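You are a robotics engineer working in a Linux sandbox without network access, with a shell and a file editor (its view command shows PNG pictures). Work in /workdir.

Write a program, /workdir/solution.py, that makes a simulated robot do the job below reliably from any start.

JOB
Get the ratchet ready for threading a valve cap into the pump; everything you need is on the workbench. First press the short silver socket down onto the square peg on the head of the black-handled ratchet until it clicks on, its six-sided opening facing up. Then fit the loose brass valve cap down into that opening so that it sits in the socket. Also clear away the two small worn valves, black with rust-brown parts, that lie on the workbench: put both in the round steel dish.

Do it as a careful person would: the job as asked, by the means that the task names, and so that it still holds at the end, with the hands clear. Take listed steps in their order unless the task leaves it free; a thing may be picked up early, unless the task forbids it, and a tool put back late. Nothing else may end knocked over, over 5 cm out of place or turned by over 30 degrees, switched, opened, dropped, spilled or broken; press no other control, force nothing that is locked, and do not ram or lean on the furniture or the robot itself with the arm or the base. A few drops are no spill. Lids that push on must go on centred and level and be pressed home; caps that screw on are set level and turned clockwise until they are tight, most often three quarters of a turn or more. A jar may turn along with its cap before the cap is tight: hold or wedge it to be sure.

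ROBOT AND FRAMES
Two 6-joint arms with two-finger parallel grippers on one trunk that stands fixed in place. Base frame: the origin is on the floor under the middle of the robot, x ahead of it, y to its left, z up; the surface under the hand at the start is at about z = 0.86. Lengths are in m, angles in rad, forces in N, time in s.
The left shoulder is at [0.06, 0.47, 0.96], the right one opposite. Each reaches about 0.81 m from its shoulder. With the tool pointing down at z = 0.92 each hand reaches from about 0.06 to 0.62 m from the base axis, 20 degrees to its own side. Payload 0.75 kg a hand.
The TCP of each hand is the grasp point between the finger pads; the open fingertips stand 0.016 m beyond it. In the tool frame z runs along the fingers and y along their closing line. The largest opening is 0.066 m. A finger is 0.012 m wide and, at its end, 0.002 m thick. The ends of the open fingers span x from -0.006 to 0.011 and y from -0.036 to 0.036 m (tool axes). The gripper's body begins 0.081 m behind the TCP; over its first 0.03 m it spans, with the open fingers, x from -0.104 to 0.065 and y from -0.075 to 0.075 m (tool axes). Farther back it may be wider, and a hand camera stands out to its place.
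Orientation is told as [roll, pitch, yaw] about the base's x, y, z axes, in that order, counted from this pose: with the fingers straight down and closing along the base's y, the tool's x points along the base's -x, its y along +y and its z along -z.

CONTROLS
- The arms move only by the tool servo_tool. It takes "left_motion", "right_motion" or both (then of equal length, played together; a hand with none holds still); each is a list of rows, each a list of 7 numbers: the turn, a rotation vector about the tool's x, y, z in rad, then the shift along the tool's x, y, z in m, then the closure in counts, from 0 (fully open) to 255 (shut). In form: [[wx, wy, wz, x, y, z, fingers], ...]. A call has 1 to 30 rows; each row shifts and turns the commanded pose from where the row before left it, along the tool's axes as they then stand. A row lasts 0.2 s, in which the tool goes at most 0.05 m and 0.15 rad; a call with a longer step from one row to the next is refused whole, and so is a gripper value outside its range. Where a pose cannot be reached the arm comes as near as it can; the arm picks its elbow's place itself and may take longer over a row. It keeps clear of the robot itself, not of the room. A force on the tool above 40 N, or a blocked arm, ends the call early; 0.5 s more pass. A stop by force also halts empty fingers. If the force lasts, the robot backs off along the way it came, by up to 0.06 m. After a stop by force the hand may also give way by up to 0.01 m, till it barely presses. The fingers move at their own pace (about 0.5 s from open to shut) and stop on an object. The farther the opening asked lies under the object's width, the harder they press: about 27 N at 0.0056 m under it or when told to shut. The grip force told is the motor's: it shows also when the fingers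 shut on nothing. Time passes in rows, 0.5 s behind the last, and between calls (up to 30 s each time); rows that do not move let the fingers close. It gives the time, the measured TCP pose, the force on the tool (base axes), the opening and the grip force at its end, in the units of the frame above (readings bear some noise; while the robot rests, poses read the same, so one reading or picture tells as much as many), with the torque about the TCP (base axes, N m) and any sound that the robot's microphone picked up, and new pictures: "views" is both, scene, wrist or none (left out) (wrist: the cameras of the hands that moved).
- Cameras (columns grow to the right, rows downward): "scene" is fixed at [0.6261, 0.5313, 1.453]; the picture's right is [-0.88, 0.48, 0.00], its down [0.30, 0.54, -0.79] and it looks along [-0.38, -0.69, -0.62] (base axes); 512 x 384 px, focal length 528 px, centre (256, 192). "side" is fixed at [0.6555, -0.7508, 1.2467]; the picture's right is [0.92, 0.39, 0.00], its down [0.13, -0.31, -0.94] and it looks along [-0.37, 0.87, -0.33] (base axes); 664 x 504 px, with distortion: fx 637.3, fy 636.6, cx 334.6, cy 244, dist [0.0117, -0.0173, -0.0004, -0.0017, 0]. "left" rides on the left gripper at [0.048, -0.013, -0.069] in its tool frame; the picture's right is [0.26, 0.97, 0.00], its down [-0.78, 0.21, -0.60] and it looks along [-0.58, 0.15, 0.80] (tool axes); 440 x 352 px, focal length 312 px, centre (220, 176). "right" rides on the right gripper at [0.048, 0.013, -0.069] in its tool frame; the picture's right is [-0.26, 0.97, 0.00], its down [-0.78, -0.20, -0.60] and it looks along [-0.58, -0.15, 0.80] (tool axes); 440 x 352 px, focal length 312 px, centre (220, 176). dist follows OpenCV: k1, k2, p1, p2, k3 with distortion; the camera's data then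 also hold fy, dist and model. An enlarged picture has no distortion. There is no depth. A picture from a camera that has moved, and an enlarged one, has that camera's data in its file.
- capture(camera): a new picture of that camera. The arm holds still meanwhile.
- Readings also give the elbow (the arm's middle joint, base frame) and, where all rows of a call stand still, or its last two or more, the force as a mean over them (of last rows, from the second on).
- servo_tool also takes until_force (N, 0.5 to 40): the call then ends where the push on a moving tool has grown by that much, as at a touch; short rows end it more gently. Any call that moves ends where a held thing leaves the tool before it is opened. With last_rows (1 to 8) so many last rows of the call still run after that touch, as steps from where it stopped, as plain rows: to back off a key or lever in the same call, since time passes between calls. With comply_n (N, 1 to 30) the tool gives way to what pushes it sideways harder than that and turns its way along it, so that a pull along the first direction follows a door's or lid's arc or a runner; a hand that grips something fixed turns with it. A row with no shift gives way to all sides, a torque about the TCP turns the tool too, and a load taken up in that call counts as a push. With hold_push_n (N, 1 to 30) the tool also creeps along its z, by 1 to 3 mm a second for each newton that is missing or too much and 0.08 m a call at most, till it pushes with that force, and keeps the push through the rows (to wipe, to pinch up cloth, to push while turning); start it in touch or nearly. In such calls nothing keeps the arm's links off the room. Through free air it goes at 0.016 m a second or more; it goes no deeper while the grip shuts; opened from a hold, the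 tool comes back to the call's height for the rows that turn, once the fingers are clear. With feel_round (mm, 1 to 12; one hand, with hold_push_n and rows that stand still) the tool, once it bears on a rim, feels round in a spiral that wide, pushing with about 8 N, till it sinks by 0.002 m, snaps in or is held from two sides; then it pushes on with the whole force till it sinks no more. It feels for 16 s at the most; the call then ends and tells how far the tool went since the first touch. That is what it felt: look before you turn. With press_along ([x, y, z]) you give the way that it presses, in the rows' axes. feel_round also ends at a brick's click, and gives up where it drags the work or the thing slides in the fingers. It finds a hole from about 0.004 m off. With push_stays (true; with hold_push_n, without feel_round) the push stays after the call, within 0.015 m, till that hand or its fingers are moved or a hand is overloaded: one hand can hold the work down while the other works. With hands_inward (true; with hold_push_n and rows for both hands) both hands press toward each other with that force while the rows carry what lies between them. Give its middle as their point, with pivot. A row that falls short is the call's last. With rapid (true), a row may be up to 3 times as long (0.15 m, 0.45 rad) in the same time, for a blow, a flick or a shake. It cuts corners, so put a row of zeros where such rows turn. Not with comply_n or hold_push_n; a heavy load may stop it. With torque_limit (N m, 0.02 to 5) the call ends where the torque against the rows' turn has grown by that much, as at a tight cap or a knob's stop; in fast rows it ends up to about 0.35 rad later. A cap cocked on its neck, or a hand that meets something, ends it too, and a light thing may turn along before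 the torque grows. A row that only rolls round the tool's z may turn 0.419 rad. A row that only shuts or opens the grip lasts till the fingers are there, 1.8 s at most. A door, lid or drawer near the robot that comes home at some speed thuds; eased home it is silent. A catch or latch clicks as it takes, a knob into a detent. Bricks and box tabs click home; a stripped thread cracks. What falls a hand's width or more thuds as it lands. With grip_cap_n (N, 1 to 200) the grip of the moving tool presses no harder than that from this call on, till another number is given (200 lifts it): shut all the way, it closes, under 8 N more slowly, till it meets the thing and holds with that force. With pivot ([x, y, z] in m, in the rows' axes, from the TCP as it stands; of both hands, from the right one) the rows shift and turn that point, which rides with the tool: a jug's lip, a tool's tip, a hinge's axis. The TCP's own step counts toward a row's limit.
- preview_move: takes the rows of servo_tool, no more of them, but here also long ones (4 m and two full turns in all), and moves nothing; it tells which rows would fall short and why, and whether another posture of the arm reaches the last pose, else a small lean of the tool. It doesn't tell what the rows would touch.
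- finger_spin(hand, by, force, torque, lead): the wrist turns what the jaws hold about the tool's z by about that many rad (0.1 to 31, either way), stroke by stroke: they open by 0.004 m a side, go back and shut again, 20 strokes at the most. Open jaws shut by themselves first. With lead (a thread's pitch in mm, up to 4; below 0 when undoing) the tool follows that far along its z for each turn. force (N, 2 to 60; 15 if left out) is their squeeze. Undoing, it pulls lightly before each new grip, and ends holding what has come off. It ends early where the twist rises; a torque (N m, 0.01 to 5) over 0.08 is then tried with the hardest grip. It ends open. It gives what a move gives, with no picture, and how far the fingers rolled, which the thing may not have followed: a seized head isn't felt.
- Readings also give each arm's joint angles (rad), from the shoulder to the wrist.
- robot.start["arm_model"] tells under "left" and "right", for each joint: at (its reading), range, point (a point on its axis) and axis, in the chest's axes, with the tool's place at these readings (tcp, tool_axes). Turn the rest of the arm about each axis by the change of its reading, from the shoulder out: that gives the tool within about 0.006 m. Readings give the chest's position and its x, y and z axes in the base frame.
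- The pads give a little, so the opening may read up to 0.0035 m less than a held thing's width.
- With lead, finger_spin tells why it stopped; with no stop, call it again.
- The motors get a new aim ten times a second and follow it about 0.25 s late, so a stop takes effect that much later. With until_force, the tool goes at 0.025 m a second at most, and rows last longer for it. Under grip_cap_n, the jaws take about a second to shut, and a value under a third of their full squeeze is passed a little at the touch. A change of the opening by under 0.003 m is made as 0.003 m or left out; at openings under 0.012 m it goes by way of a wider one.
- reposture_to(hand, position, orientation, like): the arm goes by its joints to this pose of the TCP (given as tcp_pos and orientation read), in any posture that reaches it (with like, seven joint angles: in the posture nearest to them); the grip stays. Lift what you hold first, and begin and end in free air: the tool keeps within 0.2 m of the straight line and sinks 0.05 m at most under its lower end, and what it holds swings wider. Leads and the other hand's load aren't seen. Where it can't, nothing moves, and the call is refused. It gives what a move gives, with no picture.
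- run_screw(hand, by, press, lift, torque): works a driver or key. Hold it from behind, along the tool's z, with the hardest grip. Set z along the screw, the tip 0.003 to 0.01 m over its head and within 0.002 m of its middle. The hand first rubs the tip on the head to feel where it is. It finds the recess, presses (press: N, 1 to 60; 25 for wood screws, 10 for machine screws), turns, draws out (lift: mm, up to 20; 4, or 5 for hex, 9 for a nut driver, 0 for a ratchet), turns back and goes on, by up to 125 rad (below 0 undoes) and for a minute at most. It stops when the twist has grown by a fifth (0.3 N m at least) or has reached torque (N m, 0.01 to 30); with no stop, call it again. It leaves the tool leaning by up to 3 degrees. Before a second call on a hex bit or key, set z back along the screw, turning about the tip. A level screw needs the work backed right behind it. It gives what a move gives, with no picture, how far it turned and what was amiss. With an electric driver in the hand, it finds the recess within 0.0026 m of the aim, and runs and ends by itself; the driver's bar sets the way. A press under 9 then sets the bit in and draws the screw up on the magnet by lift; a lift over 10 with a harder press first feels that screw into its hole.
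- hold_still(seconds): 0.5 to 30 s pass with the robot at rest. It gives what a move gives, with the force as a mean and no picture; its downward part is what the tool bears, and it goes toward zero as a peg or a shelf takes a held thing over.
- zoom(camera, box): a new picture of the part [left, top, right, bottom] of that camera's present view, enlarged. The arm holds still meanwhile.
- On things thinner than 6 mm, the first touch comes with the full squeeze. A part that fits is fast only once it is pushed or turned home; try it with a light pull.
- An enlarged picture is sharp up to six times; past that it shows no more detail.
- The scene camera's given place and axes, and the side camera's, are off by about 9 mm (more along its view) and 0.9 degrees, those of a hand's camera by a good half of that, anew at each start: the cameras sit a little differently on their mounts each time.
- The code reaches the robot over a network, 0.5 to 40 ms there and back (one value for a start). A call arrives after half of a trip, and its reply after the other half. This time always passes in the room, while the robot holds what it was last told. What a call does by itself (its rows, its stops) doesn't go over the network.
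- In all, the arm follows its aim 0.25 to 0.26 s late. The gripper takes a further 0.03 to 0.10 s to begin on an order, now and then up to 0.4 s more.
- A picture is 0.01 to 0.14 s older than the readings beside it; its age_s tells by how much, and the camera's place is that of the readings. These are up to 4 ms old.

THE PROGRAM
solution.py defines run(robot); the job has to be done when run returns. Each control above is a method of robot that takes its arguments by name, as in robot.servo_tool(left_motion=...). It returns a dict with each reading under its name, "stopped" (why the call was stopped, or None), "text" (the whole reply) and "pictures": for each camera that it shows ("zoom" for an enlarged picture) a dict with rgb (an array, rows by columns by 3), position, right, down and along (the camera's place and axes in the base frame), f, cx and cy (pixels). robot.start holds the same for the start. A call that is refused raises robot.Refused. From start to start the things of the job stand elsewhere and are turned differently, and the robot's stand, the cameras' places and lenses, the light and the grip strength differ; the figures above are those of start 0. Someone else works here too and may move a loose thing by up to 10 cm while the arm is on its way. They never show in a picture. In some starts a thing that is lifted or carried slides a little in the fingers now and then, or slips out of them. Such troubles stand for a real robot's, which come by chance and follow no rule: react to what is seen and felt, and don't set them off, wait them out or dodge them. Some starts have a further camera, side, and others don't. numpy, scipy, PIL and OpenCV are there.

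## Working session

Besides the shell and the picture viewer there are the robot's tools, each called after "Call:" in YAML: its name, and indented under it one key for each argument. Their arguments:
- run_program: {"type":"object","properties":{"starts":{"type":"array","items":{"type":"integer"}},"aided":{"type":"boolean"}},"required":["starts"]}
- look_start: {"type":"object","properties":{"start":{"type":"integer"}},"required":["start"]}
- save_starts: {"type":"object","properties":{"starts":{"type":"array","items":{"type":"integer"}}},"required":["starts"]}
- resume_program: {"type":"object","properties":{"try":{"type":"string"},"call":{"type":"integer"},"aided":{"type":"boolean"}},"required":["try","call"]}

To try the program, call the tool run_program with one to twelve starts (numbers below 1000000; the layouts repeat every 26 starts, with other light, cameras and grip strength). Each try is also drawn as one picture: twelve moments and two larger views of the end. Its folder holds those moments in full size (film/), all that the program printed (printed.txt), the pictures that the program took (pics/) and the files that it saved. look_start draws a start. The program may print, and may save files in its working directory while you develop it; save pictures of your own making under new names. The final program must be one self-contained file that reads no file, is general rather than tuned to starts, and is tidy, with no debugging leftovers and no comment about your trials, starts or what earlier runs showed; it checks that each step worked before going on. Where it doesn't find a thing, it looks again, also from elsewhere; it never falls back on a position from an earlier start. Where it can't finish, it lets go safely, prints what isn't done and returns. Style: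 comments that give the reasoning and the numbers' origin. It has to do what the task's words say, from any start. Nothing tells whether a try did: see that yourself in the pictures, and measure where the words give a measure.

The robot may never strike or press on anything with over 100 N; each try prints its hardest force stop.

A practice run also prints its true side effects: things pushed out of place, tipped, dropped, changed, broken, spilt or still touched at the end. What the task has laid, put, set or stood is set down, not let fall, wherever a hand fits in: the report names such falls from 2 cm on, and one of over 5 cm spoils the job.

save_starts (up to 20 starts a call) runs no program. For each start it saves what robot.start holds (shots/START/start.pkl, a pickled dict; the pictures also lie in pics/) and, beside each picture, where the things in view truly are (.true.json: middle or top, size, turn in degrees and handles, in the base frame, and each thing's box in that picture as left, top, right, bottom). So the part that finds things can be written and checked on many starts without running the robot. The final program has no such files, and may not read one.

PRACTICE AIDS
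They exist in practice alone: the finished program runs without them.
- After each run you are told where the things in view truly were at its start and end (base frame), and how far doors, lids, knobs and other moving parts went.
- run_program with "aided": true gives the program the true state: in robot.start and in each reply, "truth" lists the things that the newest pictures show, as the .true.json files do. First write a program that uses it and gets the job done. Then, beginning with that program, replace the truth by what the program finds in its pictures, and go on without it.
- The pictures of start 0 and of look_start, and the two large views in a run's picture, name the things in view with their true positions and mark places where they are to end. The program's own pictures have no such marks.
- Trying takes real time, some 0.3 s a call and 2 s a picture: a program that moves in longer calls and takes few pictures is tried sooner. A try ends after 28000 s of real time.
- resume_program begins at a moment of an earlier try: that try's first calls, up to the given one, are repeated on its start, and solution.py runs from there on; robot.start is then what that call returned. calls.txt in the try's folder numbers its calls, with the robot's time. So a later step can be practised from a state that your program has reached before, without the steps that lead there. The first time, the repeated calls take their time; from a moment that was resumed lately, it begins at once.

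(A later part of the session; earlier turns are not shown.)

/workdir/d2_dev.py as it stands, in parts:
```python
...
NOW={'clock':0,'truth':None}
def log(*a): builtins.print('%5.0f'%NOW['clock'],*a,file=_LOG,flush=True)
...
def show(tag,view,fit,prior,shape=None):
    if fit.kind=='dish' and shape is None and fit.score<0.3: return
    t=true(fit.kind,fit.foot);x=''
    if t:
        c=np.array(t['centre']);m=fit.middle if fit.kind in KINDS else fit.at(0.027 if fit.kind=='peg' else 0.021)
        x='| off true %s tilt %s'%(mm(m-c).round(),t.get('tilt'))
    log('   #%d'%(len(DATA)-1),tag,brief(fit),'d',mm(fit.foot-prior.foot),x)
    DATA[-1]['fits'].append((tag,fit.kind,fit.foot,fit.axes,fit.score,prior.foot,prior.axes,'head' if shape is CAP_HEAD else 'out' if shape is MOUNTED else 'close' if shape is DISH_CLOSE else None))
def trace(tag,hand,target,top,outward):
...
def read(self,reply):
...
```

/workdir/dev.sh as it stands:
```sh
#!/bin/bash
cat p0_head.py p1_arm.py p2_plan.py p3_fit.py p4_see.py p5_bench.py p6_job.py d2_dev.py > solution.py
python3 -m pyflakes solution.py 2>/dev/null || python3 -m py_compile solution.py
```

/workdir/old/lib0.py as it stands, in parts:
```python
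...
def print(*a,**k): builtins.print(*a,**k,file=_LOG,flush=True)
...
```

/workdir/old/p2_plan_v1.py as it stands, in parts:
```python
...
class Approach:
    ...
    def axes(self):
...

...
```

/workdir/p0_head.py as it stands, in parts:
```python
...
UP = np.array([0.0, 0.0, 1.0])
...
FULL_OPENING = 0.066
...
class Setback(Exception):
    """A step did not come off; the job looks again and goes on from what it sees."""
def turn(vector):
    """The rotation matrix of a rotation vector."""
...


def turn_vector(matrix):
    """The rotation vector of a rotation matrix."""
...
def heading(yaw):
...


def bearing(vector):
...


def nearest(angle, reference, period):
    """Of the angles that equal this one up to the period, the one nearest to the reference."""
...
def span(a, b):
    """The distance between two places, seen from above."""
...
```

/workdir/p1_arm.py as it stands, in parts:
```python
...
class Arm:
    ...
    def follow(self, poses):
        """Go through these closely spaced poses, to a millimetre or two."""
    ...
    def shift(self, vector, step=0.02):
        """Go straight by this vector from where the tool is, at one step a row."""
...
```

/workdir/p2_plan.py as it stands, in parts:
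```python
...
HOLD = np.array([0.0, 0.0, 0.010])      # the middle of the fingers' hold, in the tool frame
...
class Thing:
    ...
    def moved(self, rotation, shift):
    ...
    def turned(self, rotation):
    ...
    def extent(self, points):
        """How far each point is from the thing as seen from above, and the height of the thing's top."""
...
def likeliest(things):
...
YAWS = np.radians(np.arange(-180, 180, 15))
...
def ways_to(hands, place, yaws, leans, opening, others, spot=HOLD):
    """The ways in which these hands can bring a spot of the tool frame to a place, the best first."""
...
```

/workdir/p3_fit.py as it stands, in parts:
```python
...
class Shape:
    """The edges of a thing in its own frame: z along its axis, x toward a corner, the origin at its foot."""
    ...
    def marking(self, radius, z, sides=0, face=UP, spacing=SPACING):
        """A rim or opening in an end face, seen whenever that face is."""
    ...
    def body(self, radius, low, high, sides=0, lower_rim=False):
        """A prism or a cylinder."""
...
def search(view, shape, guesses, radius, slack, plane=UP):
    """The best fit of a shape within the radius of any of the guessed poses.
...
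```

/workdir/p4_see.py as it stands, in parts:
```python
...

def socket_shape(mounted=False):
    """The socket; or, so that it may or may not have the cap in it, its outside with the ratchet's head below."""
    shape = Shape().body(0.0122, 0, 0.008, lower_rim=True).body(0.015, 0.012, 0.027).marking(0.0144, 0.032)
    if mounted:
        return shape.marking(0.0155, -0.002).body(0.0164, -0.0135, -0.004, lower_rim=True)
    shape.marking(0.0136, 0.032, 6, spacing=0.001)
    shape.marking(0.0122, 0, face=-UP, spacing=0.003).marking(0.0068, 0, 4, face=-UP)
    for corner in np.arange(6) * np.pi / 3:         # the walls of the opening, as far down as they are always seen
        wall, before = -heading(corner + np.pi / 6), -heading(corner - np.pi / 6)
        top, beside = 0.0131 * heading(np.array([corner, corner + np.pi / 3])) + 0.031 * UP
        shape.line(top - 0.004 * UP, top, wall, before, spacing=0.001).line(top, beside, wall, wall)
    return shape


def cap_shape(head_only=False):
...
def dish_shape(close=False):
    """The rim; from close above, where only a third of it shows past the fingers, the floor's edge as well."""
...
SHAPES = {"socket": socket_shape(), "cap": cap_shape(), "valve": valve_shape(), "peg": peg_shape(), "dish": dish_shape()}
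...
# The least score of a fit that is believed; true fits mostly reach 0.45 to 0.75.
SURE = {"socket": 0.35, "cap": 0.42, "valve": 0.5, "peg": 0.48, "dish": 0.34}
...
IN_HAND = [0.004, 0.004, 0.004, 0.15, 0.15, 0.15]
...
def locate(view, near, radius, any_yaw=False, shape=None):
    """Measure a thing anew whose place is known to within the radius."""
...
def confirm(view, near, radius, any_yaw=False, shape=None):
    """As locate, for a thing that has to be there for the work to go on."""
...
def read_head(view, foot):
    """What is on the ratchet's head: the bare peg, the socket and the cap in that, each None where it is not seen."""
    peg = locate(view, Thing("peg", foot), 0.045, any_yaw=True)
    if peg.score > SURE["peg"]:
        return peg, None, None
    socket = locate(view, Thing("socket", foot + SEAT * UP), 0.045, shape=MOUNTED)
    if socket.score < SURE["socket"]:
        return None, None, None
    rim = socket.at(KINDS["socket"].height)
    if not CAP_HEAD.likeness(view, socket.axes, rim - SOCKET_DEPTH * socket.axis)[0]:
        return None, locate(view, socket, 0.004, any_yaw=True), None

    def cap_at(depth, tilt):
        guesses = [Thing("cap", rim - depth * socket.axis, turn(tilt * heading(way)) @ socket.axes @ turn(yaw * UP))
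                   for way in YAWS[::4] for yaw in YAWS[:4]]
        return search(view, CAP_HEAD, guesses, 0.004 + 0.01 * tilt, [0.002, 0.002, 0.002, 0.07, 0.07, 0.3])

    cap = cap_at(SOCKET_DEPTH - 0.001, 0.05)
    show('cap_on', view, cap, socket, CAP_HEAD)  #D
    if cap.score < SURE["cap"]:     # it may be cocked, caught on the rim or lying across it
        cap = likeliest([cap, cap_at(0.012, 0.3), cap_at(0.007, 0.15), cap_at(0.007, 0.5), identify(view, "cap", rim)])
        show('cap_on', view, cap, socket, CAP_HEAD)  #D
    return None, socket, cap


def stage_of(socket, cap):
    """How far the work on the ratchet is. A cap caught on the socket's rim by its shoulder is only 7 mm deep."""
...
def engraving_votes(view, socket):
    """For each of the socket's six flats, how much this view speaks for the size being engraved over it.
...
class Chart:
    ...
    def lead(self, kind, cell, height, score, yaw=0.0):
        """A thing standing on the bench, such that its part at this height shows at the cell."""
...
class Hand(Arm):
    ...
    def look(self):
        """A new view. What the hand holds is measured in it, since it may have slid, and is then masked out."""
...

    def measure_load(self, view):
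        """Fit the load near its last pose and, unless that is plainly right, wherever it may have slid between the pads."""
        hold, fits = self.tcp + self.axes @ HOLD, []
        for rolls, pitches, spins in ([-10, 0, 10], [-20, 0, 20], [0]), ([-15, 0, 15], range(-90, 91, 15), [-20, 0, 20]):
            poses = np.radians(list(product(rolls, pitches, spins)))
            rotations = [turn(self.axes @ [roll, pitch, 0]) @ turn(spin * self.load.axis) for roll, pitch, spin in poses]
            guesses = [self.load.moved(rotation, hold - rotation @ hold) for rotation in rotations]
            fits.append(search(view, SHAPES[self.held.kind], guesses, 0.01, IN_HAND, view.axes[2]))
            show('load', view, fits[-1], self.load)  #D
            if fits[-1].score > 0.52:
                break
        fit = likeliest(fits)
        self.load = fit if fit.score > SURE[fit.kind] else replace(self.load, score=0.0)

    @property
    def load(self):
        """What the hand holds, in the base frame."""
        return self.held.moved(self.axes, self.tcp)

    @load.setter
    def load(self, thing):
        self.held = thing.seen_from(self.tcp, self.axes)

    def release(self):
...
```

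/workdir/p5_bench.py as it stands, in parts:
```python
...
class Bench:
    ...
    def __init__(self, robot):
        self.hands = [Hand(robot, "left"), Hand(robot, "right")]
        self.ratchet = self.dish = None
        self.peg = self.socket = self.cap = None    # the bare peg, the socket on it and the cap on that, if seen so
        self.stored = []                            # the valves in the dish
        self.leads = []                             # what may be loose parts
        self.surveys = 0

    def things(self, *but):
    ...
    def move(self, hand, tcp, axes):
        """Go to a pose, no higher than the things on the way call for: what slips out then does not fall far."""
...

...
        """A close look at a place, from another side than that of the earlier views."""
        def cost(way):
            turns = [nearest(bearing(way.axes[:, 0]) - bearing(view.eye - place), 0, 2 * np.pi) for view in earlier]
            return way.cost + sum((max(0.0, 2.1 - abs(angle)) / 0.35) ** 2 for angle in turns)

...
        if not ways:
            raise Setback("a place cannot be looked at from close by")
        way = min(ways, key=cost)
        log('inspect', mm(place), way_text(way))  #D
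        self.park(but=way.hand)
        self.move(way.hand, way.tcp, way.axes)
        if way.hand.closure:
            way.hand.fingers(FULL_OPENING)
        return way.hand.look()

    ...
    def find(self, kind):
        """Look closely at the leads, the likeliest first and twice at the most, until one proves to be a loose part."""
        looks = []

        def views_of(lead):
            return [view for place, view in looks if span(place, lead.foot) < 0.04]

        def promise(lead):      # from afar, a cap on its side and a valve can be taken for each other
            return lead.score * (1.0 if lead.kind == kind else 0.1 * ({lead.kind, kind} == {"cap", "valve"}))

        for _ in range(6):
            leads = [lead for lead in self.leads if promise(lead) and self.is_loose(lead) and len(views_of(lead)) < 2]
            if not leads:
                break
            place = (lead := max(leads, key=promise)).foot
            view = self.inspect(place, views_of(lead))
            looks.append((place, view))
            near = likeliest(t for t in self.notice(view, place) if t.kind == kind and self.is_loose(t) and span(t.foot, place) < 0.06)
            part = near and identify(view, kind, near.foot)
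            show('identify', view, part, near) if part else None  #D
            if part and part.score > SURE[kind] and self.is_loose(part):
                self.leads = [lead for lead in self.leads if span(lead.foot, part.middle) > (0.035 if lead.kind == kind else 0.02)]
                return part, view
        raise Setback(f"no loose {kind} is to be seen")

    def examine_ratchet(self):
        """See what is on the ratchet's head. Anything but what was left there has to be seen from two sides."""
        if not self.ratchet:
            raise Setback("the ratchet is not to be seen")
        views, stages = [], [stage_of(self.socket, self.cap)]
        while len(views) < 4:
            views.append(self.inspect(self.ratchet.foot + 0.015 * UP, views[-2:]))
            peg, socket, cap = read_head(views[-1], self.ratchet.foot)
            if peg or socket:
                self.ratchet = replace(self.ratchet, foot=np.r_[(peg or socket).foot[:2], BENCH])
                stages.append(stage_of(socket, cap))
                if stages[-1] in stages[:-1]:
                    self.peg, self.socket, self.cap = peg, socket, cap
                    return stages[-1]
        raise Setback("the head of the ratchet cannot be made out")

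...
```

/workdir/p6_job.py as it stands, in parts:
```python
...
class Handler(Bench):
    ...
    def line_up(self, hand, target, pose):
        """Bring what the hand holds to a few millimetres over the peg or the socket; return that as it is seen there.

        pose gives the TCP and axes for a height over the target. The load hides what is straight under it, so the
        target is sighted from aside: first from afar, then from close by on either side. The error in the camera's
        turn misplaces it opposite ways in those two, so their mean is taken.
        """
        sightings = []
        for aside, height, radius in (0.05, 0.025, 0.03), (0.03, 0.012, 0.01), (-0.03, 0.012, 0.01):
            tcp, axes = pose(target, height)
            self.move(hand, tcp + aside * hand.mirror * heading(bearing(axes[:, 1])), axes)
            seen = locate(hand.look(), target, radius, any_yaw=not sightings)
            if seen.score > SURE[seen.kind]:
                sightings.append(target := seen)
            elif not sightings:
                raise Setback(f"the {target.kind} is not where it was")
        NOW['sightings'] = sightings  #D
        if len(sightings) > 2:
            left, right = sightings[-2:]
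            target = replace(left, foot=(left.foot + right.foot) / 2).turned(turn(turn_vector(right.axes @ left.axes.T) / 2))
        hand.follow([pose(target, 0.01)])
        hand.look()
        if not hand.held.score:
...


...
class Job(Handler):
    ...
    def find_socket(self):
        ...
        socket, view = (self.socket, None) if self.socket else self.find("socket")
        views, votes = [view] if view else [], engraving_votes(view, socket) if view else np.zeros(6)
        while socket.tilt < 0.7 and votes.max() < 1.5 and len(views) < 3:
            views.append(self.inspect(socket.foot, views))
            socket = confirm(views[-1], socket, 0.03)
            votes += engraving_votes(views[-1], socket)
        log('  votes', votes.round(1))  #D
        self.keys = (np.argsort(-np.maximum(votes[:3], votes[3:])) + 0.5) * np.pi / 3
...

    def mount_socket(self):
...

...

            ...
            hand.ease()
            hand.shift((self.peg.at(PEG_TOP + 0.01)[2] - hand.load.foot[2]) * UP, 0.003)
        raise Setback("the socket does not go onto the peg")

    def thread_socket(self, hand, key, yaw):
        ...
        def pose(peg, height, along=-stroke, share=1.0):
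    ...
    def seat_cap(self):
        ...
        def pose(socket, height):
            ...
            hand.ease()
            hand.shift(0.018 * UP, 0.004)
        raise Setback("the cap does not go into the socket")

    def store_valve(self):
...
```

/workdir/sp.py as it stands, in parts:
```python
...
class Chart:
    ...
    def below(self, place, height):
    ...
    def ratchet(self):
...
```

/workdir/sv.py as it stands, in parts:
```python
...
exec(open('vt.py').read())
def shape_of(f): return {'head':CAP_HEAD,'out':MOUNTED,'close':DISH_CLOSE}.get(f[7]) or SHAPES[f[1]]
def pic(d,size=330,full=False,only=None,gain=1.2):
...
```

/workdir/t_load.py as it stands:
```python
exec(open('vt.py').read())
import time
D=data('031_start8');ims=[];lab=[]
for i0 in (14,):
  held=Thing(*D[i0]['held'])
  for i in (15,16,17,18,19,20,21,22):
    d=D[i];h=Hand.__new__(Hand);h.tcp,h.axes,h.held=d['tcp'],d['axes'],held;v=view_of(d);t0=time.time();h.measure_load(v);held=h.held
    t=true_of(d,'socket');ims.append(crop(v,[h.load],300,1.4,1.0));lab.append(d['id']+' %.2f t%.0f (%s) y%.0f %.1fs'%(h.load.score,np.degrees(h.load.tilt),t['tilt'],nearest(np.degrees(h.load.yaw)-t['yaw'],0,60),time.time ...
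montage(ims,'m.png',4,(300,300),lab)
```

View /workdir/m.png

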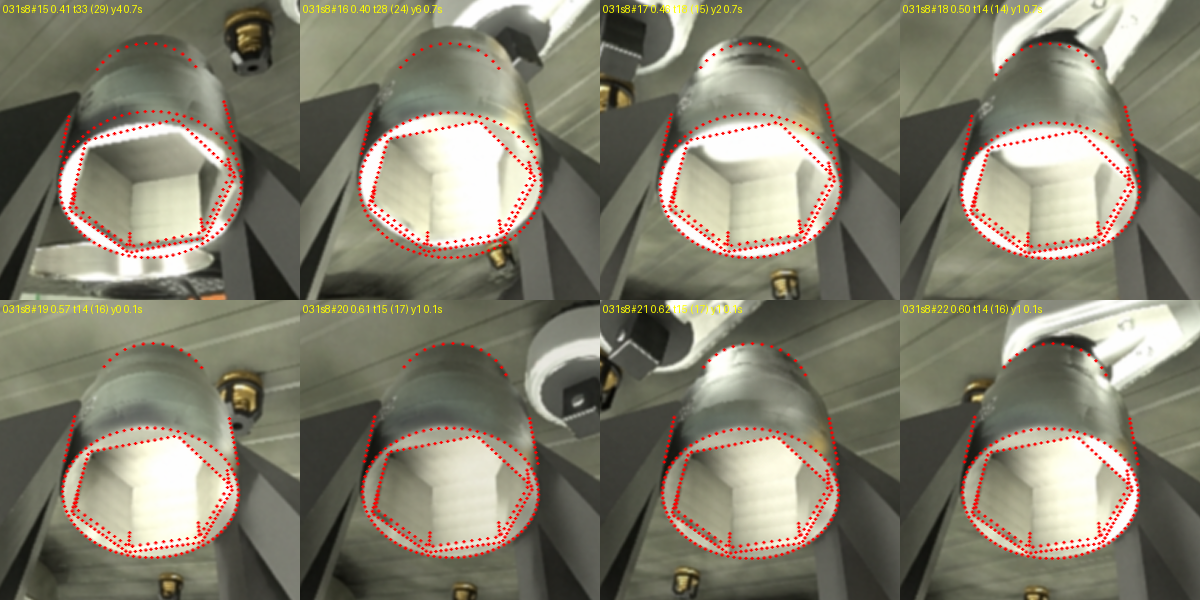

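```bash
cd /workdir && python3 - <<'E'
def block(f,a,b,new):
    s=open(f).read();i=s.index(a);j=s.index(b,i) if b else len(s);open(f,'w').write(s[:i]+new+s[j:])
block('p4_see.py','    def measure_load(','    @property\n    def load','''    def measure_load(self, view):
        """Fit the load near its last pose; unless that is plainly right, wherever it may have slid, and then close in."""
        # Degrees about the tool's x, about the fingers' closing line and about the load's own axis; mm along the view.
        narrow = [-6, 0, 6], [-10, 0, 10], [0], [-4, 0, 4]
        wide = [-12, 0, 12], range(-90, 91, 15), [-20, 0, 20], [-4, 4]
        hold, fit = self.tcp + self.axes @ HOLD, replace(self.load, score=0.0)
        for spread in narrow, wide, narrow, narrow:
            guesses = []
            for roll, pitch, spin, depth in product(*spread):
                rotation = turn(self.axes @ np.radians([roll, pitch, 0])) @ turn(np.radians(spin) * fit.axis)
                guesses.append(fit.moved(rotation, hold - rotation @ hold + depth / 1000 * view.axes[2]))
            fit = likeliest([fit, search(view, SHAPES[fit.kind], guesses, 0.008, IN_HAND, view.axes[2])])
            if fit.score > 0.55:
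                break
        show('load', view, fit, self.load)  #D
        self.load = fit if fit.score > SURE[fit.kind] else replace(self.load, score=0.0)

''')
E
python3 t_load.py
```

```text
(no output)
```

View /workdir/m.png

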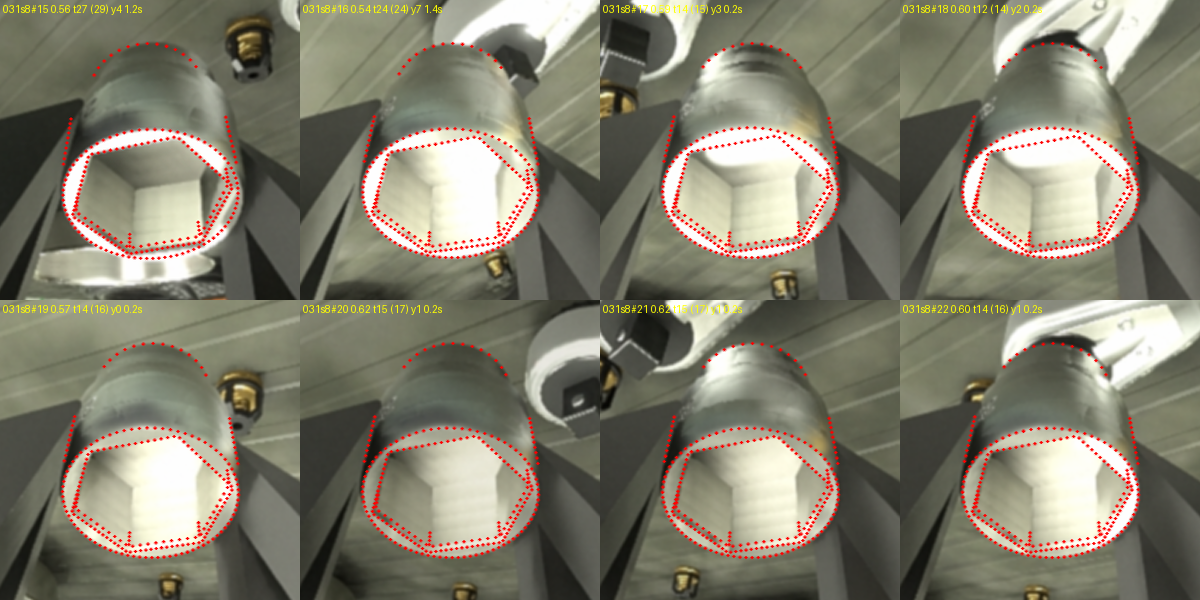

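```bash
cd /workdir && python3 - <<'E'
def sub(f,a,b,n=1):
    s=open(f).read();assert s.count(a)>=1,(f,a);open(f,'w').write(s.replace(a,b) if n==0 else s.replace(a,b,n))
def block(f,a,b,new):
    s=open(f).read();i=s.index(a);j=s.index(b,i) if b else len(s);open(f,'w').write(s[:i]+new+s[j:])
sub('p4_see.py','''def socket_shape(mounted=False):
    """The socket; or, so that it may or may not have the cap in it, its outside with the ratchet's head below."""
    shape = Shape().body(0.0122, 0, 0.008, lower_rim=True).body(0.015, 0.012, 0.027).marking(0.0144, 0.032)
    if mounted:
        return shape.marking(0.0155, -0.002).body(0.0164, -0.0135, -0.004, lower_rim=True)
''','''def socket_shape(mounted=False, opening=True):
    """Mounted, it has the ratchet's head under it; without the opening it fits whether or not the cap is in."""
    shape = Shape().body(0.0122, 0, 0.008, lower_rim=True).body(0.015, 0.012, 0.027).marking(0.0144, 0.032)
    if mounted:
        shape.marking(0.0155, -0.002).body(0.0164, -0.0135, -0.004, lower_rim=True)
    if not opening:
        return shape
''')
sub('p4_see.py','CAP_HEAD, MOUNTED, DISH_CLOSE = cap_shape(head_only=True), socket_shape(mounted=True), dish_shape(close=True)',
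 'MOUNTED, MOUNTED_OUTSIDE = socket_shape(mounted=True), socket_shape(mounted=True, opening=False)\nCAP_HEAD, DISH_CLOSE = cap_shape(head_only=True), dish_shape(close=True)')
sub('p4_see.py','0.045, shape=MOUNTED)','0.045, shape=MOUNTED_OUTSIDE)')
sub('p4_see.py','locate(view, socket, 0.004, any_yaw=True)','locate(view, socket, 0.004, any_yaw=True, shape=MOUNTED)')
sub('d2_dev.py',"'out' if shape is MOUNTED else","'out' if shape is MOUNTED_OUTSIDE else 'on' if shape is MOUNTED else")
sub('sv.py',"'out':MOUNTED,","'out':MOUNTED_OUTSIDE,'on':MOUNTED,")
block('p5_bench.py','    def inspect(','        log(\'inspect\'','''    def inspect(self, place, earlier=(), distance=1.0, leans=(-0.1, 0.1, 0.3)):
        """A close look at a place, with nothing in the way and from another side than the earlier eyes."""
        screens = [thing for thing in self.things() if span(thing.foot, place) > 0.03]

        def cost(way):
            eye = way.tcp + way.axes @ self.EYE
            sight = np.linspace(place + 0.005 * UP, eye, 24)
            hidden = any(np.any((aside < 0.01) & (sight[:, 2] < top + 0.01)) for aside, top in (t.extent(sight) for t in screens))
            turns = [nearest(bearing(eye - place) - bearing(other - place), 0, 2 * np.pi) for other in earlier[-2:]]
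            return way.cost + 30 * hidden + sum((max(0.0, 2.1 - abs(angle)) / 0.35) ** 2 for angle in turns)

        ways = ways_to(self.hands, place + 0.02 * UP, YAWS, leans, FULL_OPENING, self.things(), distance * self.GAZE)
        if not ways:
            raise Setback("a place cannot be looked at from close by")
        way = min(ways, key=cost)
''')
sub('p5_bench.py','    GAZE = ','    EYE = np.array([0.048, 0.0, -0.069])    # the camera\'s place in the tool frame\n    GAZE = ')
sub('p5_bench.py','        self.surveys = 0\n','        self.looks = []                             # where leads have been looked at, and from where\n        self.surveys = 0\n')
sub('p5_bench.py','''        looks = []

        def views_of(lead):
            return [view for place, view in looks if span(place, lead.foot) < 0.04]
''','''        first = len(self.looks)

        def eyes_on(lead, since=0):
            return [eye for place, eye in self.looks[since:] if span(place, lead.foot) < 0.04]
''')
sub('p5_bench.py','len(views_of(lead)) < 2','len(eyes_on(lead, first)) < 2')
sub('p5_bench.py','''            view = self.inspect(place, views_of(lead))
            looks.append((place, view))
''','''            view = self.inspect(place, eyes_on(lead))
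            self.looks.append((place, view.eye))
''')
sub('p5_bench.py','''        views, stages = [], [stage_of(self.socket, self.cap)]
        while len(views) < 4:
            views.append(self.inspect(self.ratchet.foot + 0.015 * UP, views[-2:]))
            peg, socket, cap = read_head(views[-1], self.ratchet.foot)
''','''        eyes, stages = [], [stage_of(self.socket, self.cap)]
        while len(eyes) < 4:
            view = self.inspect(self.ratchet.foot + 0.015 * UP, eyes)
            eyes.append(view.eye)
            peg, socket, cap = read_head(view, self.ratchet.foot)
''')
sub('p6_job.py','''        views, votes = [view] if view else [], engraving_votes(view, socket) if view else np.zeros(6)
        while socket.tilt < 0.7 and votes.max() < 1.5 and len(views) < 3:
            views.append(self.inspect(socket.foot, views))
            socket = confirm(views[-1], socket, 0.03)
            votes += engraving_votes(views[-1], socket)
''','''        eyes, votes = ([view.eye], engraving_votes(view, socket)) if view else ([], np.zeros(6))
        while socket.tilt < 0.7 and votes.max() < 1.5 and len(eyes) < 3:
            view = self.inspect(socket.foot, eyes)
            eyes.append(view.eye)
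            socket = confirm(view, socket, 0.03)
            votes += engraving_votes(view, socket)
''')
block('p6_job.py','        sightings = []\n','        hand.follow([pose(target, 0.01)])','''        def sight(aside, height, radius):
            tcp, axes = pose(target, height)
            self.move(hand, tcp + aside * hand.mirror * heading(bearing(axes[:, 1])), axes)
            seen = locate(hand.look(), target, radius, radius > 0.02, MOUNTED if target.kind == "socket" else None)
            return seen if seen.score > SURE[seen.kind] else None

        seen = sight(0.05, 0.025, 0.03) or sight(-0.05, 0.025, 0.03)
        if not seen:
            raise Setback(f"the {target.kind} is not where it was")
        target = seen
        left, right = (sight(aside, 0.012, 0.01) or seen for aside in (0.033, -0.033))
        NOW['sightings'] = seen, left, right  #D
        target = replace(left, foot=(left.foot + right.foot) / 2).turned(turn(turn_vector(right.axes @ left.axes.T) / 2))
''')
sub('p6_job.py','''hand.load.foot[2]) * UP, 0.003)
''','''hand.load.foot[2]) * UP, 0.003)
            hand.look()
''')
sub('p6_job.py','''            hand.shift(0.018 * UP, 0.004)
''','''            hand.shift(0.018 * UP, 0.004)
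            hand.look()
''')
E
cat > rs.py <<'E'
import sys,glob,re
for r in sorted(glob.glob(f'runs/{sys.argv[1]}_*'),key=lambda s:int(s.split('start')[1])):
    try: L=open(r+'/log.txt').read().split('\n')
    except FileNotFoundError: print(r,'no log');continue
    ev=[]
    for l in L:
        t=l[:5].strip()
        if 'SETBACK' in l: ev.append(t+':'+l.split('SETBACK')[1][:60].strip())
        elif ' thread ' in l: ev.append('T'+l.split()[2])
        elif ' seat ' in l: ev.append('S')
        elif ' store ' in l: ev.append('V')
        elif ' aside ' in l: ev.append('a')
        elif 'Error' in l or 'Traceback' in l: ev.append('CRASH '+l[:100])
        elif 'HEARD' in l and 'snap' not in l: ev.append('('+l.split('heard:')[1].strip()[:20]+')')
        elif ' END ' in l: ev.append(l.strip())
    print(r[5:],' '.join(ev))
E
./dev.sh; python3 t_head.py | tail -1; python3 rs.py 031
```

```text
{(1, 1): 17, (2, 2): 18, (2, -1): 2, (1, -1): 1, (0, 0): 11}
031_start0 T0 S V a V 228 END cpu 12
031_start1 T0 S V a V 243 END cpu 11
031_start3 T0 S V a V 235 END cpu 12
031_start4 T0 S 111:the socket is not where it was a S V a V 311 END cpu 18
031_start5 T0 S V a V 235 END cpu 11
031_start8 T0 T0 T1 T2 131:the socket does not go onto the peg a T0 S S V a 339:stopped in row 8 (right hand): the held thing left the tool 384:the valve is not where it was 426:the valve is not where it was 467:the valve is not where it was 511:the valve is not where it was 562:the valve is not where it was 602:the valve is not where it was 610 END cpu 37
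```

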